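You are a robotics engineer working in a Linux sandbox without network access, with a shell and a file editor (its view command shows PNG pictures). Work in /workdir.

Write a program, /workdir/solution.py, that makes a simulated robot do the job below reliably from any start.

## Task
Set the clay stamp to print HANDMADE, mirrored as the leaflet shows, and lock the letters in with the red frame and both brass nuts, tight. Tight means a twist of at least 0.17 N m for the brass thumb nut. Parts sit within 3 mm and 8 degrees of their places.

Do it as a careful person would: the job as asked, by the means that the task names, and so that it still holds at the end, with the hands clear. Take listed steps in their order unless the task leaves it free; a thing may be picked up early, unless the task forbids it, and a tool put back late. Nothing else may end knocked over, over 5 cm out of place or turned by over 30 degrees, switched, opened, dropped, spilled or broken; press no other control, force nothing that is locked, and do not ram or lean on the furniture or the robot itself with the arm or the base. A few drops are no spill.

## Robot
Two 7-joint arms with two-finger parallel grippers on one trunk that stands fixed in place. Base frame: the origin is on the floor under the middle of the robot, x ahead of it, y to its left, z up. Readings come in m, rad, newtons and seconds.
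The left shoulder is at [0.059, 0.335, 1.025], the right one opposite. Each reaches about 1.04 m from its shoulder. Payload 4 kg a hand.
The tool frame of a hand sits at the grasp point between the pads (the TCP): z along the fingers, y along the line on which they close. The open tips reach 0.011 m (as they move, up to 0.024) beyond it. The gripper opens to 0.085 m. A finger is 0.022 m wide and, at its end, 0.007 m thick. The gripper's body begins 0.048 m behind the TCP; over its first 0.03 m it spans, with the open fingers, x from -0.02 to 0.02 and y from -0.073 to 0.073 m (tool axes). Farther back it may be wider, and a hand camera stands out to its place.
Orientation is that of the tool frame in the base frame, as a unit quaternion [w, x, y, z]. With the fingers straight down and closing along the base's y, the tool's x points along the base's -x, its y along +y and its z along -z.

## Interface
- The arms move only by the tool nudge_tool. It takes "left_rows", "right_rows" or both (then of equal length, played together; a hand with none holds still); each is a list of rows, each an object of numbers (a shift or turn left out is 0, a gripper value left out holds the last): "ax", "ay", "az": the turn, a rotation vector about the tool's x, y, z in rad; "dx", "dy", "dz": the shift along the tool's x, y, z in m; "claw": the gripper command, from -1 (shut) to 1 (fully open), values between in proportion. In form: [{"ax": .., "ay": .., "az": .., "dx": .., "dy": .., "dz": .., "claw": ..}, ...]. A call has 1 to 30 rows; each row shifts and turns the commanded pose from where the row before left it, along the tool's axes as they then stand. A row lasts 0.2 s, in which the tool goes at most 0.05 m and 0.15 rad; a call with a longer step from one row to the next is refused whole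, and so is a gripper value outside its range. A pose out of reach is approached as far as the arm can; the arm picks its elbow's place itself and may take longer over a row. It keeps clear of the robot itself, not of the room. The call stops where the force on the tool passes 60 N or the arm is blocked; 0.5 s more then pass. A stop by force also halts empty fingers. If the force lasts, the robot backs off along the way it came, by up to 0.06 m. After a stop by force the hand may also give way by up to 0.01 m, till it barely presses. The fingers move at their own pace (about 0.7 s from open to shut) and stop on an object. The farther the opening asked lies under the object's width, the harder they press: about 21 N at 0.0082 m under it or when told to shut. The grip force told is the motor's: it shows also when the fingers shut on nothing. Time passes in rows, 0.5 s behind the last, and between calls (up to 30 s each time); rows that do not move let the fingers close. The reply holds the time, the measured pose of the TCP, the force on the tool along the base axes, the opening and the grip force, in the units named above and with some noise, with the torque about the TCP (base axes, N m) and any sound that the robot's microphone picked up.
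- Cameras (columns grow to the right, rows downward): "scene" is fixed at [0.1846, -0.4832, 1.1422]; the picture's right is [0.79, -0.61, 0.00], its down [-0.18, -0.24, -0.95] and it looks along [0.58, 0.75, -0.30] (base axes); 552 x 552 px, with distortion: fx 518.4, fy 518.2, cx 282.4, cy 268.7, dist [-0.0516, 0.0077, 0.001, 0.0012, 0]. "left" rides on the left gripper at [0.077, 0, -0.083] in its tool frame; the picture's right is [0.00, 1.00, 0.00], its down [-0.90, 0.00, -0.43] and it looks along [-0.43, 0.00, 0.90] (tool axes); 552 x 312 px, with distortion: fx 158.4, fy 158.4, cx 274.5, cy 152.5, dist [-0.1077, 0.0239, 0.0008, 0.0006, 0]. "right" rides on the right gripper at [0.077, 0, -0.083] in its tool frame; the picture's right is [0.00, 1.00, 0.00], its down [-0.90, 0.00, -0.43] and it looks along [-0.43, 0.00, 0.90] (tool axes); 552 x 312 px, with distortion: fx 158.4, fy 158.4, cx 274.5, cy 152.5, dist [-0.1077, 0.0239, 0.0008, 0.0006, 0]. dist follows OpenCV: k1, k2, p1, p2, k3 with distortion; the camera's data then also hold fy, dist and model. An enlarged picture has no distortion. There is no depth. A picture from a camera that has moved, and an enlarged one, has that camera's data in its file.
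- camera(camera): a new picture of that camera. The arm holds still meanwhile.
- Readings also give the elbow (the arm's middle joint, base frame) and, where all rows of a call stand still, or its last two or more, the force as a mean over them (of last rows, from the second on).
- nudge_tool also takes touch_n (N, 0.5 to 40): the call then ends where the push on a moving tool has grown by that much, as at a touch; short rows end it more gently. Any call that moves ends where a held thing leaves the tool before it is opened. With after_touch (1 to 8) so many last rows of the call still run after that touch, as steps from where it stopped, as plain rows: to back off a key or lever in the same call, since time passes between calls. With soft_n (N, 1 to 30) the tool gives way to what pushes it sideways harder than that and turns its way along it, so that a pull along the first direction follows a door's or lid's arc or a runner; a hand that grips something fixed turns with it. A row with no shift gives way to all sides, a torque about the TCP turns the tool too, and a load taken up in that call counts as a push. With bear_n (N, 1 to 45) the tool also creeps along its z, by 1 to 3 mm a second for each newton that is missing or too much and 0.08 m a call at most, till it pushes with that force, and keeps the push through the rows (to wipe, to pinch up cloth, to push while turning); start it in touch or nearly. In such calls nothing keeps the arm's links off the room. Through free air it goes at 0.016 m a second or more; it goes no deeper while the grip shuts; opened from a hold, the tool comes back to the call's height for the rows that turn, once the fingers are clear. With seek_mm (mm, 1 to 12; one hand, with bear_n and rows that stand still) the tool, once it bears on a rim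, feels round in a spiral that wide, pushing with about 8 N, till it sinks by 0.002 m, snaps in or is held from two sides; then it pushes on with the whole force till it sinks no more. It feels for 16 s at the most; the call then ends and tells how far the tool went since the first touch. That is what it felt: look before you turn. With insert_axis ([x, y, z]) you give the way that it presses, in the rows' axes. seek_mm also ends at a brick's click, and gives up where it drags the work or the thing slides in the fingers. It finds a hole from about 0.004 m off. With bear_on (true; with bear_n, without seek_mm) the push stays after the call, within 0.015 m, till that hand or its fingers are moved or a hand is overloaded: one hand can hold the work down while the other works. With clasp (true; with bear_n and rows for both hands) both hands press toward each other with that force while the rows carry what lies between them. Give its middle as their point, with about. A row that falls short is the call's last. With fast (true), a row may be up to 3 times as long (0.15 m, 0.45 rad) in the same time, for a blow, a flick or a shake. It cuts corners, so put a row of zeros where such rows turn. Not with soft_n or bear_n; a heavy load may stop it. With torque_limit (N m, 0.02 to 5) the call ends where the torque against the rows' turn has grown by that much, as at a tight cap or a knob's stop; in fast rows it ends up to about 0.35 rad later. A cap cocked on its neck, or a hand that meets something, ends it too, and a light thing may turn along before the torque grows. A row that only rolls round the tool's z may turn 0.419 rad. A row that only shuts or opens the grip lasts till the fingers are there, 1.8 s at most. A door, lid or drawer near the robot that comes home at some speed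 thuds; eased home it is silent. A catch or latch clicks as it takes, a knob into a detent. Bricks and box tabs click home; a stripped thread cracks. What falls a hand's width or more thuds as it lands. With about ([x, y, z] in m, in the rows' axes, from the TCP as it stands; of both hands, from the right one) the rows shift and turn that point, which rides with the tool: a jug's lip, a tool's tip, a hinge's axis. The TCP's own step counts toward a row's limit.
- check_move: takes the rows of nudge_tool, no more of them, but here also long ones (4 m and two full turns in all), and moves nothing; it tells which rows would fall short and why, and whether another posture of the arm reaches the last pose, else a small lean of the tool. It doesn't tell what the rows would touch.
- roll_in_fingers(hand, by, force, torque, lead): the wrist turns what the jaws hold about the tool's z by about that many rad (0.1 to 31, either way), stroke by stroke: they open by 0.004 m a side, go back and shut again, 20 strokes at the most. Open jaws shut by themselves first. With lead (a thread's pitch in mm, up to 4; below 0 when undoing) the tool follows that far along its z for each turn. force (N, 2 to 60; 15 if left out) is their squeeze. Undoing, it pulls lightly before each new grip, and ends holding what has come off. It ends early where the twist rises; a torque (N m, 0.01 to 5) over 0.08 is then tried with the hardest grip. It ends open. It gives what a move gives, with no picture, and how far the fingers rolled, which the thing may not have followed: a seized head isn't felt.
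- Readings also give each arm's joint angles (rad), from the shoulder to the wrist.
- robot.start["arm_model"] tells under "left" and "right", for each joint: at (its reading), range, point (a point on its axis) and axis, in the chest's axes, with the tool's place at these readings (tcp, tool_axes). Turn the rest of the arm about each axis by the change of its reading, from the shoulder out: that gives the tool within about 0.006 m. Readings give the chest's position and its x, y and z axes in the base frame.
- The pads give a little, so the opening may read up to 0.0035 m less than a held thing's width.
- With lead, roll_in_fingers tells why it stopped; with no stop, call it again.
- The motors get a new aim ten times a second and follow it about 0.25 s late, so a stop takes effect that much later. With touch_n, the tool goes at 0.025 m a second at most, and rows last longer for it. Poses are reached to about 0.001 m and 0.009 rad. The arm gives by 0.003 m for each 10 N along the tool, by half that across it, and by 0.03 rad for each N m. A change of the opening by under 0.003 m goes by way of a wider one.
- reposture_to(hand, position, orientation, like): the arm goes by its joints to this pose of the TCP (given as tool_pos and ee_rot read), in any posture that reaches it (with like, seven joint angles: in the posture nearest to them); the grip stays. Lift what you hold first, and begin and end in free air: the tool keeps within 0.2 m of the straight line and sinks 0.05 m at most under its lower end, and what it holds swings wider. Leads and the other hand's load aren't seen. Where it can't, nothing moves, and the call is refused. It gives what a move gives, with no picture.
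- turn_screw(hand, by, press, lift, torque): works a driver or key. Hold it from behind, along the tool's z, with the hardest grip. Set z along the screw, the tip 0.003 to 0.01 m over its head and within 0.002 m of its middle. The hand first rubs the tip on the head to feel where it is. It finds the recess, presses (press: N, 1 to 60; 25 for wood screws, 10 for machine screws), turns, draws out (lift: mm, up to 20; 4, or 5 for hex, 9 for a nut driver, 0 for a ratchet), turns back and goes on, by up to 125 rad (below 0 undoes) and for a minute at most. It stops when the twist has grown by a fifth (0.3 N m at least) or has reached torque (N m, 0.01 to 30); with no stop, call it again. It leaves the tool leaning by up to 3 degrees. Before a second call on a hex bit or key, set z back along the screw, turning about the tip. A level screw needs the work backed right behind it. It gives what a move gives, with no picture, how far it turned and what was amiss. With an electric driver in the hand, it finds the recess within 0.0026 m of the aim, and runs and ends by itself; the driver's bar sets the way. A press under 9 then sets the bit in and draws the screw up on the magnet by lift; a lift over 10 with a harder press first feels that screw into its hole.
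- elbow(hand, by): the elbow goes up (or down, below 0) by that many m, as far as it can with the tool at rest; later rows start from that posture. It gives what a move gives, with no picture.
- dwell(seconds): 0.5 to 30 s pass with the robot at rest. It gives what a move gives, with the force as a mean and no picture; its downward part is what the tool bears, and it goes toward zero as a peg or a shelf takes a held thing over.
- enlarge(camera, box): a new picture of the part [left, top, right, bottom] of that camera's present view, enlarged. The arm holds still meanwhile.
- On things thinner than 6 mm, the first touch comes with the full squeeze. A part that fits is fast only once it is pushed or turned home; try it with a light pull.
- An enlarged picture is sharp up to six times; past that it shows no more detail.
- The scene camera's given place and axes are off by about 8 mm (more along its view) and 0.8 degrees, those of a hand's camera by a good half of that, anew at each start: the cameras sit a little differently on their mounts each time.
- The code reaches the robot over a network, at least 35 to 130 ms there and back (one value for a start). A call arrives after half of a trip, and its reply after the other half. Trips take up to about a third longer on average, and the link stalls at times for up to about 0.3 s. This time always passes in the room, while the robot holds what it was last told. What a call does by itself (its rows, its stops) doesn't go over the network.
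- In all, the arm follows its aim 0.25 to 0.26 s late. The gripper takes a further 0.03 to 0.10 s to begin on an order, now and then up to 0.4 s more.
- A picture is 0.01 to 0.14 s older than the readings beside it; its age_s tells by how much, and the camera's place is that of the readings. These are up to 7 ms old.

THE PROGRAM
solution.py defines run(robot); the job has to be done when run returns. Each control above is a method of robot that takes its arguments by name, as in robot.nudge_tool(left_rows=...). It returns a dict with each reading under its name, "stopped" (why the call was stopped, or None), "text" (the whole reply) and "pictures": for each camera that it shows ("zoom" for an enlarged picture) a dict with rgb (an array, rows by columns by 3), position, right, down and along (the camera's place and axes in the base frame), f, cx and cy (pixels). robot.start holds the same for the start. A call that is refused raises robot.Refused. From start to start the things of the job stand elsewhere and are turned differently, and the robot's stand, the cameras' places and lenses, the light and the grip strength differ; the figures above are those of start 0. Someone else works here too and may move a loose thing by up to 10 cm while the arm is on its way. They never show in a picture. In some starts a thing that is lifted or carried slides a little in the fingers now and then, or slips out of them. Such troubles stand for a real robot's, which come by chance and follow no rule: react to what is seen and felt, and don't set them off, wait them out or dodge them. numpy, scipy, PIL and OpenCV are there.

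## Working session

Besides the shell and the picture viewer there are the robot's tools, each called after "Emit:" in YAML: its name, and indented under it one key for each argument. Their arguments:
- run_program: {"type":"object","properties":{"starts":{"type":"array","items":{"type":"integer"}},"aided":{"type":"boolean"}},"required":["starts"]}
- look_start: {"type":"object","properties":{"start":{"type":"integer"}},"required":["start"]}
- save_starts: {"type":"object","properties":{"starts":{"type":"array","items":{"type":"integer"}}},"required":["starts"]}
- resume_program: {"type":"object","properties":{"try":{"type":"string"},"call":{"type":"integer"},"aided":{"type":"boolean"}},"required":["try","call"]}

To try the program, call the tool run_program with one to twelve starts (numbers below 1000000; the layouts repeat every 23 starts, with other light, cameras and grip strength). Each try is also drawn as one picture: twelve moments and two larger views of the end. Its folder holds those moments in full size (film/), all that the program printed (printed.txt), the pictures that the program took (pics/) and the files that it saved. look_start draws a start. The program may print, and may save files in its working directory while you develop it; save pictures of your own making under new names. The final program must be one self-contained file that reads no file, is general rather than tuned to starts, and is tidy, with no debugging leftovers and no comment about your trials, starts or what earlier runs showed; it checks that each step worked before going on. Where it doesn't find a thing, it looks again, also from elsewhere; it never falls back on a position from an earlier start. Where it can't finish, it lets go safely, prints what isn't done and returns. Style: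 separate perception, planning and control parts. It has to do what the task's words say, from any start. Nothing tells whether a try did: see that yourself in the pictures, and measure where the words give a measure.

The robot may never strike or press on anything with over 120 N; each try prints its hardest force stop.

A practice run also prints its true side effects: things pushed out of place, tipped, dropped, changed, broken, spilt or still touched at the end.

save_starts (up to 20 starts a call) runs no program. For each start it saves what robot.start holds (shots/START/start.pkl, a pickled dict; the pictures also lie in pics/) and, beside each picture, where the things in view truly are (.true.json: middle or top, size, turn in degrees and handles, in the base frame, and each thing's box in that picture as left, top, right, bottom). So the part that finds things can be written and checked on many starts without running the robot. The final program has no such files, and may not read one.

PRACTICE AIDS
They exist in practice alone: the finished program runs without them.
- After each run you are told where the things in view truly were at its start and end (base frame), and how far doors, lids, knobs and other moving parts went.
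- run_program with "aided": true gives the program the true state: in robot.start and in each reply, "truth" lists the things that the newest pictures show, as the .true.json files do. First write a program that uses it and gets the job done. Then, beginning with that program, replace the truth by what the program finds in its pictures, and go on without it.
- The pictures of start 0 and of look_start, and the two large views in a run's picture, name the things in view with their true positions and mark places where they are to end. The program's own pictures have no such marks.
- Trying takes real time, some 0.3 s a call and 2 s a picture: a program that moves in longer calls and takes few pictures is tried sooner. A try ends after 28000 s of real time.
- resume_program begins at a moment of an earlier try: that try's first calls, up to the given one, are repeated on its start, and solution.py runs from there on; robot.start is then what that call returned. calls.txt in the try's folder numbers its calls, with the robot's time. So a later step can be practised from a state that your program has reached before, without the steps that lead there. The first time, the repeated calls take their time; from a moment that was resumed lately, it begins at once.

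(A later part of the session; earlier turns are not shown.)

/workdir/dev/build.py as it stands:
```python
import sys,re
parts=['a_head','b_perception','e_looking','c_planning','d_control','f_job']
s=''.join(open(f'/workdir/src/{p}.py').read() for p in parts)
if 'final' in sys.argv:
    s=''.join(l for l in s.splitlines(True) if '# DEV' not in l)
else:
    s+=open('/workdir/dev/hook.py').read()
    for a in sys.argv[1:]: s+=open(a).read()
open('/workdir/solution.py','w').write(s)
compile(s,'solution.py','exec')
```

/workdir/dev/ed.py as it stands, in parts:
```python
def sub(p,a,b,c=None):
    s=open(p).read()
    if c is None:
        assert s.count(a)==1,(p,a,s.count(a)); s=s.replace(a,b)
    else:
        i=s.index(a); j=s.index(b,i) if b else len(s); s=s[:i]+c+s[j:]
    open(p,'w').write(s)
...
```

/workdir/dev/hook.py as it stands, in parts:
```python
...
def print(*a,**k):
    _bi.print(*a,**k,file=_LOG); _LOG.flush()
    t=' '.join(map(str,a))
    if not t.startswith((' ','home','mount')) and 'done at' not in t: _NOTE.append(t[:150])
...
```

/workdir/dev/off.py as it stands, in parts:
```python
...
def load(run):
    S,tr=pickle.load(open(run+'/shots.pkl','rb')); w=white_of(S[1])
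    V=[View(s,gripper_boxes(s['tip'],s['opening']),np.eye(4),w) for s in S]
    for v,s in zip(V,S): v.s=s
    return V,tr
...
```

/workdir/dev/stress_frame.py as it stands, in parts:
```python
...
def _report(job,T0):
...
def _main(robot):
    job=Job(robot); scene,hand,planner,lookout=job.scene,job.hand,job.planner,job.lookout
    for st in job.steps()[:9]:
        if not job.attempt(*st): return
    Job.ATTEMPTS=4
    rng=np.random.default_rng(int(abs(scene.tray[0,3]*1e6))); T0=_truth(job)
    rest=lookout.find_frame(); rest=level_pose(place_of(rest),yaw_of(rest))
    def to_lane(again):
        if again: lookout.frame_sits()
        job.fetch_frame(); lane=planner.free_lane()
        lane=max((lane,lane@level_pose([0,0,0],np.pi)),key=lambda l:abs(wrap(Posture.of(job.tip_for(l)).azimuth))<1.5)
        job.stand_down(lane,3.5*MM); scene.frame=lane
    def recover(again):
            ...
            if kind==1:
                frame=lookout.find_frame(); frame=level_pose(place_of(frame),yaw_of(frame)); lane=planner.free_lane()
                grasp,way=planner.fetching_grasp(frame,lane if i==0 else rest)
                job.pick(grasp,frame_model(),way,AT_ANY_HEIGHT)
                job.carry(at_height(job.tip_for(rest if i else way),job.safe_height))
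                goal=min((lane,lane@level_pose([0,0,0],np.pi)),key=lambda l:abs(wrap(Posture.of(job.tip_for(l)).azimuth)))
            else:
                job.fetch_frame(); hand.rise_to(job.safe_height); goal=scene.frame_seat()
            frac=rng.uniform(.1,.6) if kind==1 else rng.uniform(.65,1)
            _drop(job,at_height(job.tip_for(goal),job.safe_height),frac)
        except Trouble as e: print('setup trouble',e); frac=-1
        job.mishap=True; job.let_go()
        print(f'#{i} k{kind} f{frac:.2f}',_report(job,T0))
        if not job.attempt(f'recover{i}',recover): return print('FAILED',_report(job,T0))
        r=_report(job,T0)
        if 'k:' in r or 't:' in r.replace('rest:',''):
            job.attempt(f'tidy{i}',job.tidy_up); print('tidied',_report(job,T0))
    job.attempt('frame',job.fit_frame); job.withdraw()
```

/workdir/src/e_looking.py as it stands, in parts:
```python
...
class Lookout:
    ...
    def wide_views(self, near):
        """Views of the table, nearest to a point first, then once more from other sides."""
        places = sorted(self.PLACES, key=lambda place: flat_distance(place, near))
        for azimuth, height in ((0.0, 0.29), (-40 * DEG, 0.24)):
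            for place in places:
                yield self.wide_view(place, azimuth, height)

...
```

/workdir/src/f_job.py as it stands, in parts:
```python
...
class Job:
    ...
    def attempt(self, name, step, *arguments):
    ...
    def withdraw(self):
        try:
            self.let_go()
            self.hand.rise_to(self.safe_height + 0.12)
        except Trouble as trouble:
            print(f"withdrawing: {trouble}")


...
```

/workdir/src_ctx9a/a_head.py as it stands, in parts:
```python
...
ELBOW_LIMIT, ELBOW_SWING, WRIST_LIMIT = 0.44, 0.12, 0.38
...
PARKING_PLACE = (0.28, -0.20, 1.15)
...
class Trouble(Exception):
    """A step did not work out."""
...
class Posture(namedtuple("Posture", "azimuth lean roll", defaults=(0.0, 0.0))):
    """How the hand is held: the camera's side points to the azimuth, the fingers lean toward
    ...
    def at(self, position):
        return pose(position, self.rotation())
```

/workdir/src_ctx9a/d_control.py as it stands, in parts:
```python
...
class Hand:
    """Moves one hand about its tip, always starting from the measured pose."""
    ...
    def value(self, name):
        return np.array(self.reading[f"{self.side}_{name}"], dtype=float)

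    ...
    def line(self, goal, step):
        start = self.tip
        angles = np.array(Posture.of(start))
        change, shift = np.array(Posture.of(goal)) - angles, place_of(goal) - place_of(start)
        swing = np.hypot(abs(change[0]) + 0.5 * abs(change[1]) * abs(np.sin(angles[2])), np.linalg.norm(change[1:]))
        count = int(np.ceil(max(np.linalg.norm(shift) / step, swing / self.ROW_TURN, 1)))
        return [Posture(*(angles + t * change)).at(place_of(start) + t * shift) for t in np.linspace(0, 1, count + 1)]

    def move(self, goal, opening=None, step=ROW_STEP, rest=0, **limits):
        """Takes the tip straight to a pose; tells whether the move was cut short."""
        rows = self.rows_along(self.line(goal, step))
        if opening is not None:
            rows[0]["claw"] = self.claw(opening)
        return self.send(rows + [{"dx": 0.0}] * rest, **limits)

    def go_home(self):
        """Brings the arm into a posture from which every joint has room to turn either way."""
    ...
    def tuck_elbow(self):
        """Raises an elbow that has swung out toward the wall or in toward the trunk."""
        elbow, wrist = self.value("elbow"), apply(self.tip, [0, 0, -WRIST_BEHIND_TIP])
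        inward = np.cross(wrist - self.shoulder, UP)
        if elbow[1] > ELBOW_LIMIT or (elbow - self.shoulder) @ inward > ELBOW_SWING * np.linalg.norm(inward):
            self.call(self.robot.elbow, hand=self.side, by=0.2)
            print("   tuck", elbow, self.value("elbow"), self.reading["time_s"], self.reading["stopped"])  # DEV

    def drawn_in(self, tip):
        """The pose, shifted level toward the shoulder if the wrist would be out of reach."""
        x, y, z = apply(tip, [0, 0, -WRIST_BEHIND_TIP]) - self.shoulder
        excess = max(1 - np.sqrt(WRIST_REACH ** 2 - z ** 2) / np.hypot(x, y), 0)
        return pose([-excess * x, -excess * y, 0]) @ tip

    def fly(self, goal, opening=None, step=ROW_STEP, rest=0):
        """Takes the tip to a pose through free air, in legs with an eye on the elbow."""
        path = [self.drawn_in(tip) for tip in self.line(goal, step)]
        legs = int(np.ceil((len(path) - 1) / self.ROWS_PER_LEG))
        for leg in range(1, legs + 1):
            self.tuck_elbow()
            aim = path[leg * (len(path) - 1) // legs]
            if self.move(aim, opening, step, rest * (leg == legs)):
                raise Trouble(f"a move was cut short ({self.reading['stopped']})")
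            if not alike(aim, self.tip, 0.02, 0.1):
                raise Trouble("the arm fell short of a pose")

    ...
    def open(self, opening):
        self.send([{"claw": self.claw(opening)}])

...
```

Emit:
resume_program:
  try: "042_start101"
  call: 669

```text
start 101: the program ran to its end; ended at 1129 s after 123 calls; force stops 0; side effects: none; picture: runs/045_start101/film.png
truly, at the start (base frame, m): type holder middle [0.751, 0.113, 0.755], turned -82.0 degrees; letter h block middle [0.57, 0.107, 0.76], turned -85.0 degrees; letter a block middle [0.568, 0.157, 0.76], turned -92.0 degrees; letter n block middle [0.626, 0.209, 0.76], turned -86.0 degrees; letter d block middle [0.574, 0.007, 0.76], turned 96.0 degrees; letter m block middle [0.632, 0.059, 0.76], turned -90.0 degrees; letter a block middle [0.634, 0.009, 0.76], turned -83.0 degrees; letter d block middle [0.628, 0.159, 0.76], turned 89.0 degrees; letter e block middle [0.572, 0.057, 0.76], turned -91.0 degrees; clamp frame middle [0.854, 0.105, 0.756], turned -82.0 degrees; brass thumb nut middle [0.65, 0.291, 0.746], turned -103.0 degrees; brass thumb nut middle [0.72, -0.122, 0.746], turned -68.0 degrees; letter t block middle [0.567, 0.207, 0.76], turned -93.0 degrees; brush carton middle [0.64, -0.218, 0.749], turned -2.0 degrees; letter k block middle [0.63, 0.109, 0.76], turned -84.0 degrees; type tray middle [0.6, 0.108, 0.745], turned -88.0 degrees
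truly, at the end (base frame, m): type holder middle [0.751, 0.113, 0.755], turned -82.0 degrees; letter h block middle [0.761, 0.047, 0.763], turned -82.0 degrees; letter a block middle [0.747, 0.141, 0.763], turned -82.0 degrees; letter n block middle [0.755, 0.084, 0.763], turned -82.0 degrees; letter d block middle [0.753, 0.104, 0.763], turned -82.0 degrees; letter m block middle [0.75, 0.122, 0.763], turned -81.0 degrees; letter a block middle [0.758, 0.066, 0.763], turned -82.0 degrees; letter d block middle [0.744, 0.16, 0.763], turned -82.0 degrees; letter e block middle [0.741, 0.179, 0.763], turned -81.0 degrees; clamp frame middle [0.752, 0.113, 0.756], turned -82.0 degrees; brass thumb nut middle [0.65, 0.291, 0.746], turned -103.0 degrees; brass thumb nut middle [0.72, -0.122, 0.746], turned -68.0 degrees; letter k block middle [0.611, 0.108, 0.76], turned -83.0 degrees; letter t block middle [0.548, 0.205, 0.76], turned -93.0 degrees; type tray middle [0.581, 0.107, 0.745], turned -87.0 degrees; frame rest middle [0.864, 0.106, 0.747], turned -89.0 degrees
OK elbow 0.56
```

```bash
cd /workdir; cut -c1-170 runs/045_start101/log.txt; grep -n "draw_tray\|def pinches\|tray_hook" src/*.py
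```

```text
home [0.173 0.079 0.028 1.684 0.002 1.374 1.422] 964.9 None
   [0 inspect_frame 969.9]
   [1 inspect_frame 971.4]
  frame [0.7354 0.0869 0.8011] [ 51.03 -45.57 -75.31] 62.88 0.36 159
   [2 wide_view 978.2]
   [3 inspect_frame 981.0]
   [4 inspect_frame 982.8]
  frame [0.7011 0.1006 0.7395] [  0.15   0.36 -84.3 ] 0.35 0.98 634
  draw tray [0.59948199 0.10875616 0.73988631]
   [5 wide_view 1000.6]
   [6 look_along 1003.1]
   [7 look_along 1005.4]
   [8 inspect_frame 1007.7]
   [9 inspect_frame 1009.5]
  frame [0.7011 0.1008 0.7394] [  0.18   0.12 -84.31] 0.19 0.99 636
  rail [-84.3   0.    0. ] [  0. -16.   2.] 20 10.1 [0.53733054 0.06559511 0.75088631]
  creep 3.4 1.5 [ 0.  -0.5  0.4] True
   [10 measure_held 1022.4]
  slide [ 0.02 -0.19  0.08] -2.2 0.95 0.0103
   [11 measure_held 1024.5]
  slide [ 0.05 -0.03 -0.1 ] 0.5 0.98 0.0103
   [12 inspect_frame 1038.5]
   [13 inspect_frame 1040.1]
  frame [0.5352 0.0671 0.7509] [0.66 0.44 2.99] 0.79 1.0 567
   [14 measure_row 1045.3]
   [15 measure_row 1047.1]
  row 0.69 0.93 230 [0.   0.06 0.  ] -2.0
  grasp [ 3.  5. -0.]
   [16 measure_held 1059.4]
  slide [ 0.43 -0.28 -0.26] -6.9 0.99 0.0421
   [17 measure_held 1067.9]
  slide [ 0.02  0.02 -0.2 ] 0.3 0.99 0.0421
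  hover [ 0.3 -1.1 26.4 -2.1 -1.2 -4.7]
  felt 1.0
   [18 inspect_frame 1097.6]
   [19 inspect_frame 1099.4]
  frame [0.751  0.1133 0.753 ] [  0.38   0.47 -81.63] 0.56 0.8 509
frame: done at 1099 s
OK
   [20 wide_view 1105.6]
   [21 look_along 1108.0]
   [22 look_along 1110.1]
   tuck [0.3349 0.56   1.2411] [0.3378 0.3831 1.3365] 1118.3 None
   [23 inspect_block 1119.6]
   [24 inspect_block 1123.6]
tidy: done at 1124 s
src/c_planning.py:30:    def pinches(self, frame):
src/c_planning.py:297:    def tray_hook(self):
src/f_job.py:242:    def draw_tray(self):
src/f_job.py:244:        hand, hook = self.hand, self.planner.tray_hook()
src/f_job.py:262:                self.draw_tray()
```

```bash
cd /workdir && python3 - <<'EOF'
import glob,re,collections,numpy as np
rows=[];n=0
for f in sorted(glob.glob('runs/0[34]*/log.txt')+glob.glob('runs/02[789]*/log.txt')):
    L=open(f).read().split('\n'); n+=1
    for i,l in enumerate(L):
        if l.startswith('   tuck'):
            v=[float(x) for x in re.findall(r'-?\d+\.\d*',l)[:7]]
            prev=next((x.split()[1] for x in L[i::-1] if x.startswith('   [')),''); nxt=next((x.split()[1] for x in L[i:] if x.startswith('   [')),'')
            rows.append((v[1],v[4],f.split('/')[1],prev,nxt,v[0],v[2],v[6]))
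y=np.array([r[0] for r in rows]); print(n,len(rows),np.histogram(y,[-1,.3,.44,.46,.48,.5,.52,.54,.6])[0])
for r in sorted(rows,reverse=True)[:22]: print(r)
print('stuck',[r for r in rows if r[0]>.44 and r[1]>.425][:10])
EOF
grep -h "chest position\|chest" -m1 start0/*.txt 2>/dev/null | head -2; python3 - <<'EOF'
import pickle,glob,numpy as np
v=[]
for f in sorted(glob.glob('/workdir/shots/*/start.pkl')):
    s=pickle.load(open(f,'rb')); v.append(np.r_[s['chest position'],s['chest axes'][0]])
print(len(v),np.ptp(v,axis=0))
EOF
```

```text
72 590 [357   0 100  72  36  16   7   2]
(0.5701, 0.4658, '029_start11', 'views_round', 'views_round', 0.3815, 1.1472, 228.0)
(0.56, 0.3831, '045_start101', 'look_along', 'inspect_block', 0.3349, 1.2411, 1118.3)
(0.5349, 0.4589, '029_start2', 'measure_held', 'wide_view', 0.3732, 1.2157, 97.6)
(0.534, 0.4025, '029_start11', 'measure_held', 'wide_view', 0.4108, 1.1446, 150.1)
(0.5296, 0.3928, '030_start21', 'calibrate', 'calibrate', 0.3327, 1.274, 41.5)
(0.5281, 0.421, '042_start102', 'inspect_block', 'inspect_block', 0.3451, 1.2609, 994.1)
(0.5254, 0.3927, '042_start107', 'inspect_block', 'inspect_block', 0.3486, 1.2613, 971.1)
(0.5228, 0.4085, '031_start4', 'measure_held', 'inspect_block', 0.3502, 1.2611, 566.4)
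(0.5205, 0.3746, '042_start104', 'letter_sits', 'inspect_block', 0.3679, 1.2425, 266.1)
(0.5174, 0.3914, '030_start7', 'letter_sits', 'inspect_block', 0.3776, 1.2267, 243.3)
(0.5168, 0.3548, '032_start41', 'letter_sits', 'inspect_block', 0.381, 1.2286, 258.4)
(0.5149, 0.3868, '027_start21', 'calibrate', 'calibrate', 0.3325, 1.2866, 41.2)
(0.5148, 0.4646, '029_start6', 'measure_held', 'wide_view', 0.3625, 1.2487, 102.2)
(0.5143, 0.3705, '042_start106', 'calibrate', 'calibrate', 0.3452, 1.271, 41.3)
(0.5131, 0.3504, '032_start43', 'letter_sits', 'inspect_block', 0.3629, 1.2483, 266.8)
(0.5099, 0.3697, '029_start2', 'measure_held', 'wide_view', 0.4034, 1.1875, 356.7)
(0.5097, 0.3751, '032_start36', 'letter_sits', 'inspect_block', 0.3783, 1.2348, 277.1)
(0.5093, 0.375, '027_start17', 'inspect_block', 'measure_held', 0.3694, 1.251, 243.9)
(0.5091, 0.3717, '027_start15', 'letter_sits', 'inspect_block', 0.3682, 1.2493, 271.1)
(0.509, 0.3975, '042_start102', 'inspect_block', 'inspect_block', 0.3429, 1.2802, 733.7)
(0.5089, 0.3503, '042_start102', 'inspect_block', 'measure_held', 0.3646, 1.2533, 266.5)
(0.5068, 0.3341, '028_start7', 'inspect_block', 'inspect_block', 0.3867, 1.2208, 122.8)
stuck [(0.5701, 0.4658, '029_start11', 'views_round', 'views_round', 0.3815, 1.1472, 228.0), (0.5349, 0.4589, '029_start2', 'measure_held', 'wide_view', 0.3732, 1.2157, 97.6), (0.4915, 0.466, '029_start2', 'measure_held', 'wide_view', 0.424, 1.1609, 102.5), (0.4782, 0.4801, '029_start2', 'views_round', 'views_round', 0.3634, 1.2761, 247.4), (0.4508, 0.4259, '029_start6', 'measure_held', 'wide_view', 0.3456, 1.3108, 99.2), (0.5148, 0.4646, '029_start6', 'measure_held', 'wide_view', 0.3625, 1.2487, 102.2), (0.4712, 0.4409, '029_start6', 'measure_held', 'wide_view', 0.4247, 1.1743, 106.8), (0.4702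, 0.4512, '030_start21', 'letter_sits', 'inspect_block', 0.3543, 1.2871, 159.2), (0.4808, 0.4371, '031_start4', 'letter_sits', 'inspect_block', 0.3693, 1.2694, 173.5), (0.4879, 0.4254, '042_start100', 'inspect_block', 'measure_held', 0.3744, 1.2584, 160.2)]
32 [0.0005 0.0003 0.0003 0.     0.0004 0.    ]
```

```bash
cd /workdir && python3 - <<'EOF'
exec(open('dev/ed.py').read())
sub(D,'''        """Takes the tip to a pose through free air, in legs with an eye on the elbow."""''','''                raise Trouble(f"a move was cut short''','''        """Takes the tip to a pose through free air, in legs that get shorter as the elbow nears the wall."""
        path = [self.drawn_in(tip) for tip in self.line(goal, step)[1:]]
        while path:
            self.tuck_elbow()
            longest = np.clip(2 + (ELBOW_LIMIT - self.value("elbow")[1]) // 0.025, 2, self.ROWS_PER_LEG)
            rows = int(np.ceil(len(path) / np.ceil(len(path) / longest)))
            aim, path = path[rows - 1], path[rows:]
            if self.move(aim, opening, step, 0 if path else rest):
''')
EOF
cat > dev/sweep.py <<'EOF'

def _main(robot):
    job=Job(robot); hand,lookout=job.hand,job.lookout
    Hand(robot,"right").move(Posture(-np.pi).at(PARKING_PLACE)); hand.go_home()
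    job.camera.snap=lambda *a,**k: None
    for near in [(0.76,0.10),(0.60,0.10),(0.74,-0.1),(0.6,0.3),(0.8,0.3)]:
        k=len(_EL); out=[]
        try:
            for v in lookout.wide_views(near): out.append(round(100*max(_EL[k:]))); k=len(_EL)
        except Trouble as e: out.append(str(e)[:90])
        print('S',out); hand.go_home()
EOF
python3 dev/build.py dev/sweep.py; sed -n '/def fly/,/fell short/p' src/d_control.py
```

```text
    def fly(self, goal, opening=None, step=ROW_STEP, rest=0):
        """Takes the tip to a pose through free air, in legs that get shorter as the elbow nears the wall."""
        path = [self.drawn_in(tip) for tip in self.line(goal, step)[1:]]
        while path:
            self.tuck_elbow()
            longest = np.clip(2 + (ELBOW_LIMIT - self.value("elbow")[1]) // 0.025, 2, self.ROWS_PER_LEG)
            rows = int(np.ceil(len(path) / np.ceil(len(path) / longest)))
            aim, path = path[rows - 1], path[rows:]
            if self.move(aim, opening, step, 0 if path else rest):
                raise Trouble(f"a move was cut short ({self.reading['stopped']})")
            if not alike(aim, self.tip, 0.02, 0.1):
                raise Trouble("the arm fell short of a pose")
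```

Emit:
run_program:
  starts: [103]
  aided: true

```text
start 103: the program ran to its end; ended at 224 s after 127 calls; force stops 0; side effects: none; picture: runs/046_start103/film.png
truly, at the start (base frame, m): type holder middle [0.747, 0.116, 0.755], turned -96.0 degrees; letter h block middle [0.575, 0.018, 0.76], turned -92.0 degrees; letter a block middle [0.58, 0.067, 0.76], turned -99.0 degrees; letter n block middle [0.644, 0.112, 0.76], turned -93.0 degrees; letter d block middle [0.567, -0.082, 0.76], turned 89.0 degrees; letter m block middle [0.631, -0.037, 0.76], turned -97.0 degrees; letter a block middle [0.627, -0.087, 0.76], turned -90.0 degrees; letter d block middle [0.639, 0.063, 0.76], turned 82.0 degrees; letter e block middle [0.571, -0.032, 0.76], turned -98.0 degrees; clamp frame middle [0.857, 0.082, 0.756], turned -89.0 degrees; brass thumb nut middle [0.734, 0.307, 0.746], turned -111.0 degrees; brass thumb nut middle [0.739, -0.108, 0.746], turned -73.0 degrees; letter t block middle [0.584, 0.117, 0.76], turned -100.0 degrees; brush carton middle [0.64, -0.218, 0.749], turned -2.0 degrees; brown mailer left inner wall middle [0.647, -0.314, 0.741], turned to 0.0 degrees (shut 90.0, open 0.0); letter k block middle [0.635, 0.013, 0.76], turned -91.0 degrees
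truly, at the end (base frame, m): type holder middle [0.747, 0.116, 0.755], turned -96.0 degrees; letter h block middle [0.575, 0.018, 0.76], turned -92.0 degrees; letter a block middle [0.58, 0.067, 0.76], turned -99.0 degrees; letter n block middle [0.644, 0.112, 0.76], turned -93.0 degrees; letter d block middle [0.567, -0.082, 0.76], turned 89.0 degrees; letter m block middle [0.631, -0.037, 0.76], turned -97.0 degrees; letter a block middle [0.627, -0.087, 0.76], turned -90.0 degrees; letter d block middle [0.639, 0.063, 0.76], turned 82.0 degrees; letter e block middle [0.571, -0.032, 0.76], turned -98.0 degrees; clamp frame middle [0.857, 0.082, 0.756], turned -89.0 degrees; brass thumb nut middle [0.734, 0.307, 0.746], turned -111.0 degrees; brass thumb nut middle [0.739, -0.108, 0.746], turned -73.0 degrees; letter t block middle [0.584, 0.117, 0.76], turned -100.0 degrees
truly, parts that move: brown mailer left inner wall turns from 90 (shut) to 0 (open) degrees: 0 at the start, 0 to 0 on the way, 0 at the end
S [31, 25, 21, 11, 26, 16, 30, 39, 36, 23, 41, 33] | S [32, 26, 21, 11, 25, 14, 32, 42, 39, 24, 41, 34] | S [28, 8, 17, 18, 26, 27, 23, 19, 32, 32, 41, 42] | S [33, 25, 21, 17, 11, 7, 42, 41, 36, 31, 24, 18] | S [32, 15, 25, 16, 10, 6, 38, 29, 40, 35, 22, 17] elbow 0.4238
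```

```bash
cd /workdir && python3 - <<'EOF'
s=open('dev/stress_frame.py').read()
s=s.replace("frac=rng.uniform(.1,.6) if kind==1 else rng.uniform(.65,1)","frac=rng.uniform(.15,.45) if kind==1 else rng.uniform(.82,1)")
s=s.replace("Job.ATTEMPTS=4","Job.ATTEMPTS=6")
s=s.replace("        r=_report(job,T0)\n        if 'k:' in r or 't:' in r.replace('rest:',''):\n            job.attempt(f'tidy{i}',job.tidy_up); print('tidied',_report(job,T0))\n","")
s=s.replace("job.attempt('frame',job.fit_frame); job.withdraw()","print('OK' if job.attempt('frame',job.fit_frame) and job.attempt('tidy',job.tidy_up) else 'FAILED'); job.withdraw()")
s=s.replace("print(f'#{i} k{kind} f{frac:.2f}',_report(job,T0))","print(f'#{i}',_report(job,T0)[6:])")
open('dev/stress_frame.py','w').write(s)
EOF
tail -22 dev/stress_frame.py; python3 dev/build.py dev/stress_frame.py; cp -r src src_ctx9b
```

```text
        job.stand_down(lane,3.5*MM); scene.frame=lane
    def recover(again):
        if not again: job.let_go(); hand.go_home()
        to_lane(True)
    for i in range(5):
        kind=1 if i in (0,3) else 2
        try:
            if kind==1:
                frame=lookout.find_frame(); frame=level_pose(place_of(frame),yaw_of(frame)); lane=planner.free_lane()
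                grasp,way=planner.fetching_grasp(frame,lane if i==0 else rest)
                job.pick(grasp,frame_model(),way,AT_ANY_HEIGHT)
                job.carry(at_height(job.tip_for(rest if i else way),job.safe_height))
                goal=min((lane,lane@level_pose([0,0,0],np.pi)),key=lambda l:abs(wrap(Posture.of(job.tip_for(l)).azimuth)))
            else:
                job.fetch_frame(); hand.rise_to(job.safe_height); goal=scene.frame_seat()
            frac=rng.uniform(.15,.45) if kind==1 else rng.uniform(.82,1)
            _drop(job,at_height(job.tip_for(goal),job.safe_height),frac)
        except Trouble as e: print('setup trouble',e); frac=-1
        job.mishap=True; job.let_go()
        print(f'#{i}',_report(job,T0)[6:])
        if not job.attempt(f'recover{i}',recover): return print('FAILED',_report(job,T0))
    print('OK' if job.attempt('frame',job.fit_frame) and job.attempt('tidy',job.tidy_up) else 'FAILED'); job.withdraw()
```

Emit:
run_program:
  starts: [103,100,105,106,108,109,110,111]
  aided: true

```text
start 103: the program ran to its end; ended at 1326 s after 903 calls; force stops 0; side effects: none; picture: runs/047_start103/film.png
truly, at the start (base frame, m): type holder middle [0.747, 0.116, 0.755], turned -96.0 degrees; letter h block middle [0.575, 0.018, 0.76], turned -92.0 degrees; letter a block middle [0.58, 0.067, 0.76], turned -99.0 degrees; letter n block middle [0.644, 0.112, 0.76], turned -93.0 degrees; letter d block middle [0.567, -0.082, 0.76], turned 89.0 degrees; letter m block middle [0.631, -0.037, 0.76], turned -97.0 degrees; letter a block middle [0.627, -0.087, 0.76], turned -90.0 degrees; letter d block middle [0.639, 0.063, 0.76], turned 82.0 degrees; letter e block middle [0.571, -0.032, 0.76],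 turned -98.0 degrees; clamp frame middle [0.857, 0.082, 0.756], turned -89.0 degrees; brass thumb nut middle [0.734, 0.307, 0.746], turned -111.0 degrees; brass thumb nut middle [0.739, -0.108, 0.746], turned -73.0 degrees; letter t block middle [0.584, 0.117, 0.76], turned -100.0 degrees; brush carton middle [0.64, -0.218, 0.749], turned -2.0 degrees; brown mailer left inner wall middle [0.647, -0.314, 0.741], turned to 0.0 degrees (shut 90.0, open 0.0); letter k block middle [0.635, 0.013, 0.76], turned -91.0 degrees
truly, at the end (base frame, m): type holder middle [0.747, 0.116, 0.755], turned -96.0 degrees; letter h block middle [0.74, 0.05, 0.763], turned -96.0 degrees; letter a block middle [0.75, 0.144, 0.763], turned -96.0 degrees; letter n block middle [0.744, 0.087, 0.763], turned -96.0 degrees; letter d block middle [0.746, 0.107, 0.763], turned -96.0 degrees; letter m block middle [0.748, 0.125, 0.763], turned -96.0 degrees; letter a block middle [0.742, 0.069, 0.763], turned -96.0 degrees; letter d block middle [0.752, 0.163, 0.763], turned -96.0 degrees; letter e block middle [0.754, 0.182, 0.763], turned -96.0 degrees; clamp frame middle [0.747, 0.117, 0.756], turned 84.0 degrees; brass thumb nut middle [0.734, 0.307, 0.746], turned -111.0 degrees; brass thumb nut middle [0.739, -0.108, 0.746], turned -73.0 degrees; letter k block middle [0.62, 0.017, 0.76], turned -91.0 degrees; letter t block middle [0.568, 0.118, 0.76], turned -100.0 degrees; type tray middle [0.589, 0.016, 0.745], turned -95.0 degrees; frame rest middle [0.857, 0.082, 0.747], turned -89.0 degrees
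truly, parts that move: brown mailer left inner wall turns from 90 (shut) to 0 (open) degrees: 0 at the start, 0 to 0 on the way, 0 at the end
#0 [0.786, 0.056, 0.771] yaw -68.0 tilt 14  | #1 [0.715, 0.11, 0.752] yaw 83.0 tilt 28  | recover1: the fingers did not close on the part | recover1: the fingers met something on the way down | recover1: the fingers met something on the way down | #2 [0.697, 0.11, 0.742] yaw -96.0 tilt 180 t:16mm/0/0 k:16mm/0/0 | setup trouble the part has slid in the fingers | #3 [0.54, -0.019, 0.753] yaw 174.0 tilt 180 t:16mm/0/0 k:16mm/0/0 | #4 [0.698, 0.086, 0.755] yaw 99.0 tilt 178 t:16mm/0/0 k:16mm/0/0 | frame: a move was cut short (stopped in row 5 (left hand): the held thing left the tool; the commanded pose is now the measured one) | OK elbow 0.471

start 100: the program ran to its end; ended at 1285 s after 860 calls; force stops 0; side effects: none; picture: runs/047_start100/film.png
truly, at the start (base frame, m): type holder middle [0.753, 0.129, 0.755], turned -84.0 degrees; letter h block middle [0.581, 0.125, 0.76], turned -85.0 degrees; letter a block middle [0.579, 0.175, 0.76], turned -92.0 degrees; letter n block middle [0.638, 0.227, 0.76], turned -86.0 degrees; letter d block middle [0.584, 0.025, 0.76], turned 96.0 degrees; letter m block middle [0.642, 0.077, 0.76], turned -90.0 degrees; letter a block middle [0.644, 0.027, 0.76], turned -83.0 degrees; letter d block middle [0.639, 0.177, 0.76], turned 89.0 degrees; letter e block middle [0.582, 0.075, 0.76], turned -91.0 degrees; clamp frame middle [0.837, 0.201, 0.756], turned -91.0 degrees; brass thumb nut middle [0.674, 0.304, 0.746], turned -99.0 degrees; brass thumb nut middle [0.737, -0.082, 0.746], turned -103.0 degrees; brush carton middle [0.64, -0.218, 0.749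], turned -2.0 degrees; letter t block middle [0.578, 0.225, 0.76], turned -93.0 degrees; letter k block middle [0.641, 0.127, 0.76], turned -84.0 degrees; type tray middle [0.611, 0.126, 0.745], turned -88.0 degrees
truly, at the end (base frame, m): type holder middle [0.753, 0.129, 0.755], turned -84.0 degrees; letter h block middle [0.76, 0.062, 0.763], turned -84.0 degrees; letter a block middle [0.751, 0.157, 0.763], turned -84.0 degrees; letter n block middle [0.756, 0.1, 0.763], turned -84.0 degrees; letter d block middle [0.755, 0.119, 0.763], turned -84.0 degrees; letter m block middle [0.753, 0.138, 0.763], turned -84.0 degrees; letter a block middle [0.758, 0.082, 0.763], turned -84.0 degrees; letter d block middle [0.749, 0.176, 0.763], turned -85.0 degrees; letter e block middle [0.747, 0.195, 0.763], turned -85.0 degrees; clamp frame middle [0.725, 0.116, 0.753], turned -85.0 degrees; brass thumb nut middle [0.674, 0.304, 0.746], turned -99.0 degrees; brass thumb nut middle [0.737, -0.082, 0.746], turned -103.0 degrees; letter k block middle [0.638, 0.126, 0.76], turned -84.0 degrees; type tray middle [0.608, 0.126, 0.745], turned -88.0 degrees; letter t block middle [0.575, 0.225, 0.76], turned -93.0 degrees; frame rest middle [0.837, 0.201, 0.747], turned -91.0 degrees
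#0 [0.782, 0.178, 0.756] yaw -79.0 tilt 0  | #1 [0.73, 0.125, 0.768] yaw -74.0 tilt 54  | recover1: the part has slid in the fingers | #2 [0.721, 0.121, 0.77] yaw -69.0 tilt 51  | #3 [0.779, 0.174, 0.756] yaw -84.0 tilt 1  | #4 [0.723, 0.118, 0.752] yaw -84.0 tilt 28  | recover4: the fingers met something on the way down | recover4: the fingers did not close on the part | recover4: the fingers did not close on the part | recover4: the fingers did not close on the part | recover4: the fingers did not close on the part | recover4: the fingers met something on the way down | FAILED frame [0.725, 0.116, 0.753] yaw -85.0 tilt 28 k:3mm/0/0 t:3mm/0/0 elbow 0.4831

start 105: the program ran to its end; ended at 1324 s after 894 calls; force stops 0; side effects: none; picture: runs/047_start105/film.png
truly, at the start (base frame, m): type holder middle [0.759, 0.132, 0.755], turned -92.0 degrees; letter h block middle [0.571, 0.118, 0.76], turned -94.0 degrees; letter a block middle [0.577, 0.167, 0.76], turned -101.0 degrees; letter n block middle [0.642, 0.21, 0.76], turned -95.0 degrees; letter d block middle [0.559, 0.018, 0.76], turned 87.0 degrees; letter m block middle [0.625, 0.061, 0.76], turned -99.0 degrees; letter a block middle [0.619, 0.011, 0.76], turned -92.0 degrees; letter d block middle [0.636, 0.16, 0.76], turned 80.0 degrees; letter e block middle [0.565, 0.068, 0.76], turned -100.0 degrees; clamp frame middle [0.837, 0.053, 0.756], turned -91.0 degrees; brass thumb nut middle [0.635, 0.3, 0.746], turned -121.0 degrees; brass thumb nut middle [0.724, -0.048, 0.746], turned -96.0 degrees; letter t block middle [0.582, 0.217, 0.76], turned -102.0 degrees; brush carton middle [0.64, -0.218, 0.749], turned -2.0 degrees; letter k block middle [0.63, 0.111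, 0.76], turned -93.0 degrees; type tray middle [0.601, 0.114, 0.745], turned -97.0 degrees
truly, at the end (base frame, m): type holder middle [0.759, 0.132, 0.755], turned -92.0 degrees; letter h block middle [0.756, 0.066, 0.763], turned -92.0 degrees; letter a block middle [0.76, 0.161, 0.763], turned -92.0 degrees; letter n block middle [0.758, 0.104, 0.763], turned -92.0 degrees; letter d block middle [0.759, 0.122, 0.763], turned -92.0 degrees; letter m block middle [0.759, 0.141, 0.763], turned -92.0 degrees; letter a block middle [0.757, 0.085, 0.763], turned -92.0 degrees; letter d block middle [0.761, 0.18, 0.763], turned -92.0 degrees; letter e block middle [0.762, 0.199, 0.763], turned -92.0 degrees; clamp frame middle [0.758, 0.132, 0.756], turned -92.0 degrees; brass thumb nut middle [0.635, 0.3, 0.746], turned -121.0 degrees; brass thumb nut middle [0.724, -0.048, 0.746], turned -96.0 degrees; letter k block middle [0.631, 0.109, 0.76], turned -93.0 degrees; type tray middle [0.601, 0.114, 0.745], turned -97.0 degrees; letter t block middle [0.583, 0.217, 0.76], turned -102.0 degrees; frame rest middle [0.837, 0.053, 0.747], turned -91.0 degrees
#0 [0.705, 0.066, 0.755] yaw -41.0 tilt 2 k:29mm/44/0 | #1 [0.707, 0.119, 0.755] yaw -78.0 tilt 2 k:26mm/43/0 | #2 [0.55, 0.08, 0.753] yaw -18.0 tilt 0 k:16mm/21/0 | #3 [0.707, 0.066, 0.755] yaw -48.0 tilt 2 k:16mm/21/0 | recover3: a move was cut short (stopped in row 4 (left hand): the held thing left the tool; the commanded pose is now the measured one) | recover3: the part has slipped out | #4 [0.727, 0.126, 0.752] yaw -92.0 tilt 27 k:16mm/21/0 | OK elbow 0.4999

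start 106: the program ran to its end; ended at 1367 s after 943 calls; force stops 0; side effects: none; picture: runs/047_start106/film.png
truly, at the start (base frame, m): type holder middle [0.74, 0.081, 0.755], turned -93.0 degrees; letter h block middle [0.563, 0.147, 0.76], turned -84.0 degrees; letter a block middle [0.561, 0.197, 0.76], turned -91.0 degrees; letter n block middle [0.619, 0.25, 0.76], turned -85.0 degrees; letter d block middle [0.568, 0.048, 0.76], turned 97.0 degrees; letter m block middle [0.626, 0.1, 0.76], turned -89.0 degrees; letter a block middle [0.628, 0.05, 0.76], turned -82.0 degrees; letter d block middle [0.621, 0.2, 0.76], turned 90.0 degrees; letter e block middle [0.566, 0.097, 0.76], turned -90.0 degrees; clamp frame middle [0.85, 0.139, 0.756], turned -109.0 degrees; brass thumb nut middle [0.757, 0.294, 0.746], turned -94.0 degrees; brass thumb nut middle [0.665, -0.096, 0.746], turned -124.0 degrees; letter t block middle [0.559, 0.247, 0.76], turned -92.0 degrees; letter k block middle [0.623, 0.15, 0.76], turned -83.0 degrees; type tray middle [0.593, 0.149, 0.745], turned -87.0 degrees; brush carton middle [0.64, -0.218, 0.749], turned -2.0 degrees
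truly, at the end (base frame, m): type holder middle [0.74, 0.081, 0.755], turned -93.0 degrees; letter h block middle [0.737, 0.015, 0.763], turned -93.0 degrees; letter a block middle [0.742, 0.11, 0.763], turned -93.0 degrees; letter n block middle [0.739, 0.053, 0.763], turned -93.0 degrees; letter d block middle [0.74, 0.072, 0.763], turned -93.0 degrees; letter m block middle [0.741, 0.091, 0.763], turned -93.0 degrees; letter a block middle [0.738, 0.034, 0.763], turned -93.0 degrees; letter d block middle [0.743, 0.129, 0.763], turned -93.0 degrees; letter e block middle [0.744, 0.148, 0.763], turned -93.0 degrees; clamp frame middle [0.74, 0.082, 0.756], turned -93.0 degrees; brass thumb nut middle [0.757, 0.294, 0.746], turned -94.0 degrees; brass thumb nut middle [0.665, -0.096, 0.746], turned -124.0 degrees; letter k block middle [0.607, 0.15, 0.76], turned -85.0 degrees; letter t block middle [0.544, 0.248, 0.76], turned -94.0 degrees; type tray middle [0.575, 0.15, 0.745], turned -89.0 degrees; frame rest middle [0.855, 0.139, 0.747], turned -106.0 degrees
#0 [0.791, 0.136, 0.752] yaw -92.0 tilt 4  | #1 [0.692, 0.078, 0.742] yaw -93.0 tilt 0  | #2 [0.71, 0.077, 0.752] yaw -93.0 tilt 29 k:16mm/2/0 t:15mm/2/0 | recover2: the fingers met something on the way down | recover2: the fingers met something on the way down | recover2: the fingers met something on the way down | #3 [0.801, 0.134, 0.751] yaw -99.0 tilt 15 k:16mm/2/0 t:15mm/2/0 frame rest:5mm/3/0 | #4 [0.698, 0.081, 0.751] yaw -87.0 tilt 14 k:16mm/2/0 t:15mm/2/0 frame rest:5mm/3/0 | OK elbow 0.5362

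start 108: the program ran to its end; ended at 1319 s after 883 calls; force stops 0; side effects: none; picture: runs/047_start108/film.png
truly, at the start (base frame, m): type holder middle [0.742, 0.125, 0.755], turned -92.0 degrees; letter h block middle [0.582, 0.081, 0.76], turned -93.0 degrees; letter a block middle [0.587, 0.131, 0.76], turned -100.0 degrees; letter n block middle [0.651, 0.174, 0.76], turned -94.0 degrees; letter d block middle [0.571, -0.019, 0.76], turned 88.0 degrees; letter m block middle [0.636, 0.025, 0.76], turned -98.0 degrees; letter a block middle [0.631, -0.025, 0.76], turned -91.0 degrees; letter d block middle [0.646, 0.125, 0.76], turned 81.0 degrees; letter e block middle [0.577, 0.031, 0.76], turned -99.0 degrees; clamp frame middle [0.832, 0.191, 0.756], turned -96.0 degrees; brass thumb nut middle [0.757, 0.304, 0.746], turned -97.0 degrees; brass thumb nut middle [0.694, -0.121, 0.746], turned -104.0 degrees; letter t block middle [0.592, 0.18, 0.76], turned -101.0 degrees; type tray middle [0.611, 0.078, 0.745], turned -96.0 degrees; letter k block middle [0.641, 0.075, 0.76], turned -92.0 degrees; brush carton middle [0.64, -0.218, 0.749], turned -2.0 degrees
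truly, at the end (base frame, m): type holder middle [0.742, 0.125, 0.755], turned -92.0 degrees; letter h block middle [0.74, 0.058, 0.763], turned -91.0 degrees; letter a block middle [0.743, 0.153, 0.763], turned -92.0 degrees; letter n block middle [0.742, 0.096, 0.763], turned -91.0 degrees; letter d block middle [0.742, 0.116, 0.763], turned -91.0 degrees; letter m block middle [0.743, 0.134, 0.763], turned -91.0 degrees; letter a block middle [0.741, 0.077, 0.763], turned -91.0 degrees; letter d block middle [0.744, 0.172, 0.763], turned -92.0 degrees; letter e block middle [0.744, 0.192, 0.763], turned -92.0 degrees; clamp frame middle [0.712, 0.111, 0.752], turned -92.0 degrees; brass thumb nut middle [0.757, 0.304, 0.746], turned -97.0 degrees; brass thumb nut middle [0.694, -0.121, 0.746], turned -104.0 degrees; letter k block middle [0.624, 0.076, 0.76], turned -92.0 degrees; type tray middle [0.593, 0.079, 0.745], turned -95.0 degrees; letter t block middle [0.575, 0.181, 0.76], turned -101.0 degrees; frame rest middle [0.832, 0.191, 0.747], turned -96.0 degrees
#0 [0.778, 0.153, 0.756] yaw -91.0 tilt 1  | #1 [0.717, 0.113, 0.77] yaw -83.0 tilt 51  | recover1: the arm fell short of a pose | #2 [0.686, 0.093, 0.755] yaw -75.0 tilt 2  | #3 [0.684, 0.13, 0.755] yaw -80.0 tilt 2  | #4 [0.711, 0.112, 0.753] yaw -93.0 tilt 32  | recover4: the fingers did not close on the part | recover4: the fingers met something on the way down | recover4: the fingers met something on the way down | recover4: the fingers did not close on the part | recover4: the fingers met something on the way down | recover4: the fingers met something on the way down | FAILED frame [0.712, 0.111, 0.752] yaw -92.0 tilt 29 k:17mm/0/0 t:17mm/0/0 elbow 0.6317

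start 109: the program ran to its end; ended at 1183 s after 839 calls; force stops 0; side effects: none; picture: runs/047_start109/film.png
truly, at the start (base frame, m): type holder middle [0.734, 0.106, 0.755], turned -94.0 degrees; letter h block middle [0.568, 0.096, 0.76], turned -83.0 degrees; letter a block middle [0.564, 0.146, 0.76], turned -90.0 degrees; letter n block middle [0.62, 0.2, 0.76], turned -84.0 degrees; letter d block middle [0.575, -0.004, 0.76], turned 98.0 degrees; letter m block middle [0.631, 0.05, 0.76], turned -88.0 degrees; letter a block middle [0.635, 0.001, 0.76], turned -81.0 degrees; letter d block middle [0.624, 0.15, 0.76], turned 91.0 degrees; letter e block middle [0.571, 0.046, 0.76], turned -89.0 degrees; clamp frame middle [0.834, 0.052, 0.756], turned -83.0 degrees; brass thumb nut middle [0.649, 0.295, 0.746], turned -62.0 degrees; brass thumb nut middle [0.722, -0.13, 0.746], turned -84.0 degrees; letter t block middle [0.56, 0.196, 0.76], turned -91.0 degrees; letter k block middle [0.627, 0.1, 0.76], turned -82.0 degrees; type tray middle [0.597, 0.098, 0.745], turned -86.0 degrees; brush carton middle [0.64, -0.218, 0.749], turned -2.0 degrees
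truly, at the end (base frame, m): type holder middle [0.734, 0.106, 0.755], turned -94.0 degrees; letter h block middle [0.73, 0.04, 0.763], turned -94.0 degrees; letter a block middle [0.736, 0.134, 0.763], turned -94.0 degrees; letter n block middle [0.732, 0.078, 0.763], turned -94.0 degrees; letter d block middle [0.734, 0.096, 0.763], turned -94.0 degrees; letter m block middle [0.734, 0.115, 0.763], turned -94.0 degrees; letter a block middle [0.731, 0.059, 0.763], turned -93.0 degrees; letter d block middle [0.737, 0.153, 0.763], turned -94.0 degrees; letter e block middle [0.738, 0.173, 0.763], turned -94.0 degrees; clamp frame middle [0.734, 0.105, 0.756], turned 86.0 degrees; brass thumb nut middle [0.649, 0.295, 0.746], turned -62.0 degrees; brass thumb nut middle [0.722, -0.13, 0.746], turned -84.0 degrees; letter k block middle [0.627, 0.1, 0.76], turned -82.0 degrees; letter t block middle [0.56, 0.196, 0.76], turned -91.0 degrees; type tray middle [0.598, 0.098, 0.745], turned -86.0 degrees; frame rest middle [0.835, 0.053, 0.747], turned -84.0 degrees
#0 [0.789, 0.055, 0.751] yaw -87.0 tilt 4  | setup trouble a move was cut short (stopped in row 5 (left hand): the held thing left the tool; the commanded pose is now the measured one) | #1 [0.603, 0.061, 0.755] yaw -29.0 tilt 1  | #2 [0.675, 0.089, 0.76] yaw -73.0 tilt 23  | #3 [0.735, 0.053, 0.781] yaw -51.0 tilt 0  | #4 [0.71, 0.094, 0.767] yaw -86.0 tilt 55  | recover4: the part has slid in the fingers | OK elbow 0.5532

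start 110: the program ran to its end; ended at 1179 s after 817 calls; force stops 0; side effects: none; picture: runs/047_start110/film.png
truly, at the start (base frame, m): type holder middle [0.745, 0.093, 0.755], turned -92.0 degrees; letter h block middle [0.58, 0.126, 0.76], turned -93.0 degrees; letter a block middle [0.585, 0.176, 0.76], turned -100.0 degrees; letter n block middle [0.65, 0.22, 0.76], turned -94.0 degrees; letter d block middle [0.57, 0.027, 0.76], turned 88.0 degrees; letter m block middle [0.635, 0.07, 0.76], turned -98.0 degrees; letter a block middle [0.629, 0.021, 0.76], turned -91.0 degrees; letter d block middle [0.645, 0.17, 0.76], turned 81.0 degrees; letter e block middle [0.575, 0.076, 0.76], turned -99.0 degrees; clamp frame middle [0.845, 0.111, 0.756], turned -93.0 degrees; brass thumb nut middle [0.754, 0.314, 0.746], turned -94.0 degrees; brass thumb nut middle [0.644, -0.069, 0.746], turned -79.0 degrees; brush carton middle [0.64, -0.218, 0.749], turned -2.0 degrees; letter t block middle [0.59, 0.226, 0.76], turned -101.0 degrees; brown mailer left inner wall middle [0.647, -0.314, 0.741], turned to 0.0 degrees (shut 90.0, open 0.0); type tray middle [0.61, 0.123, 0.745], turned -96.0 degrees
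truly, at the end (base frame, m): type holder middle [0.745, 0.093, 0.755], turned -92.0 degrees; letter h block middle [0.743, 0.027, 0.763], turned -92.0 degrees; letter a block middle [0.746, 0.121, 0.763], turned -92.0 degrees; letter n block middle [0.744, 0.064, 0.763], turned -92.0 degrees; letter d block middle [0.745, 0.084, 0.763], turned -92.0 degrees; letter m block middle [0.746, 0.102, 0.763], turned -92.0 degrees; letter a block middle [0.744, 0.045, 0.763], turned -92.0 degrees; letter d block middle [0.747, 0.141, 0.763], turned -92.0 degrees; letter e block middle [0.748, 0.16, 0.763], turned -92.0 degrees; clamp frame middle [0.745, 0.093, 0.756], turned -92.0 degrees; brass thumb nut middle [0.754, 0.314, 0.746], turned -94.0 degrees; brass thumb nut middle [0.644, -0.069, 0.746], turned -79.0 degrees; letter k block middle [0.647, 0.132, 0.76], turned -108.0 degrees; letter t block middle [0.59, 0.226, 0.76], turned -101.0 degrees; type tray middle [0.61, 0.123, 0.745], turned -96.0 degrees; frame rest middle [0.845, 0.111, 0.747], turned -93.0 degrees
truly, parts that move: brown mailer left inner wall turns from 90 (shut) to 0 (open) degrees: 0 at the start, 0 to 0 on the way, 0 at the end
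#0 [0.772, 0.112, 0.773] yaw -69.0 tilt 28  | #1 [0.694, 0.09, 0.754] yaw -82.0 tilt 3  | #2 [0.746, 0.093, 0.756] yaw -92.0 tilt 0  | recover2: a move was cut short (stopped in row 4 (left hand): the held thing left the tool; the commanded pose is now the measured one) | #3 [0.773, 0.106, 0.773] yaw -71.0 tilt 29 k:14mm/16/0 | #4 [0.693, 0.088, 0.754] yaw -83.0 tilt 3 k:14mm/16/0 | OK elbow 0.51

start 111: the program ran to its end; ended at 1217 s after 829 calls; force stops 0; side effects: none; picture: runs/047_start111/film.png
truly, at the start (base frame, m): type holder middle [0.725, 0.122, 0.755], turned -92.0 degrees; letter h block middle [0.566, 0.126, 0.76], turned -88.0 degrees; letter a block middle [0.567, 0.176, 0.76], turned -95.0 degrees; letter n block middle [0.628, 0.225, 0.76], turned -89.0 degrees; letter d block middle [0.563, 0.026, 0.76], turned 93.0 degrees; letter m block middle [0.624, 0.075, 0.76], turned -93.0 degrees; letter a block middle [0.623, 0.025, 0.76], turned -86.0 degrees; letter d block middle [0.627, 0.175, 0.76], turned 86.0 degrees; letter e block middle [0.564, 0.076, 0.76], turned -94.0 degrees; clamp frame middle [0.863, 0.112, 0.756], turned -58.0 degrees; brass thumb nut middle [0.746, 0.314, 0.746], turned -79.0 degrees; brass thumb nut middle [0.774, -0.089, 0.746], turned -94.0 degrees; brush carton middle [0.64, -0.218, 0.749], turned -2.0 degrees; letter t block middle [0.568, 0.226, 0.76], turned -96.0 degrees; brown mailer left inner wall middle [0.647, -0.314, 0.741], turned to 0.0 degrees (shut 90.0, open 0.0); brown mailer left wall top middle [0.647, -0.342, 0.741], turned to 0.0 degrees (shut 90.0, open 0.0)
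truly, at the end (base frame, m): type holder middle [0.725, 0.122, 0.755], turned -92.0 degrees; letter h block middle [0.724, 0.056, 0.763], turned -92.0 degrees; letter a block middle [0.726, 0.151, 0.763], turned -91.0 degrees; letter n block middle [0.724, 0.094, 0.763], turned -91.0 degrees; letter d block middle [0.725, 0.113, 0.763], turned -92.0 degrees; letter m block middle [0.725, 0.132, 0.763], turned -92.0 degrees; letter a block middle [0.724, 0.075, 0.763], turned -91.0 degrees; letter d block middle [0.727, 0.17, 0.763], turned -92.0 degrees; letter e block middle [0.727, 0.189, 0.763], turned -91.0 degrees; clamp frame middle [0.726, 0.123, 0.756], turned -91.0 degrees; brass thumb nut middle [0.746, 0.314, 0.746], turned -79.0 degrees; brass thumb nut middle [0.774, -0.089, 0.746], turned -94.0 degrees; letter k block middle [0.626, 0.125, 0.76], turned -87.0 degrees; letter t block middle [0.568, 0.226, 0.76], turned -96.0 degrees; type tray middle [0.596, 0.125, 0.745], turned -91.0 degrees; frame rest middle [0.872, 0.115, 0.747], turned -64.0 degrees
truly, parts that move: brown mailer left inner wall turns from 90 (shut) to 0 (open) degrees: 0 at the start, 0 to 0 on the way, 0 at the end; brown mailer left wall top turns from 90 (shut) to 0 (open) degrees: 0 at the start, 0 to 0 on the way, 0 at the end
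letter 4 (D): the fingers did not close on the part | #0 [0.831, 0.123, 0.752] yaw -77.0 tilt 4 frame rest:9mm/6/0 | #1 [0.547, 0.086, 0.753] yaw -1.0 tilt 0 frame rest:9mm/6/0 | #2 [0.697, 0.119, 0.77] yaw -78.0 tilt 51 frame rest:9mm/6/0 | #3 [0.723, 0.098, 0.781] yaw -31.0 tilt 0 frame rest:9mm/6/0 | #4 [0.704, 0.117, 0.768] yaw -84.0 tilt 55 frame rest:9mm/6/0 | OK elbow 0.479
```

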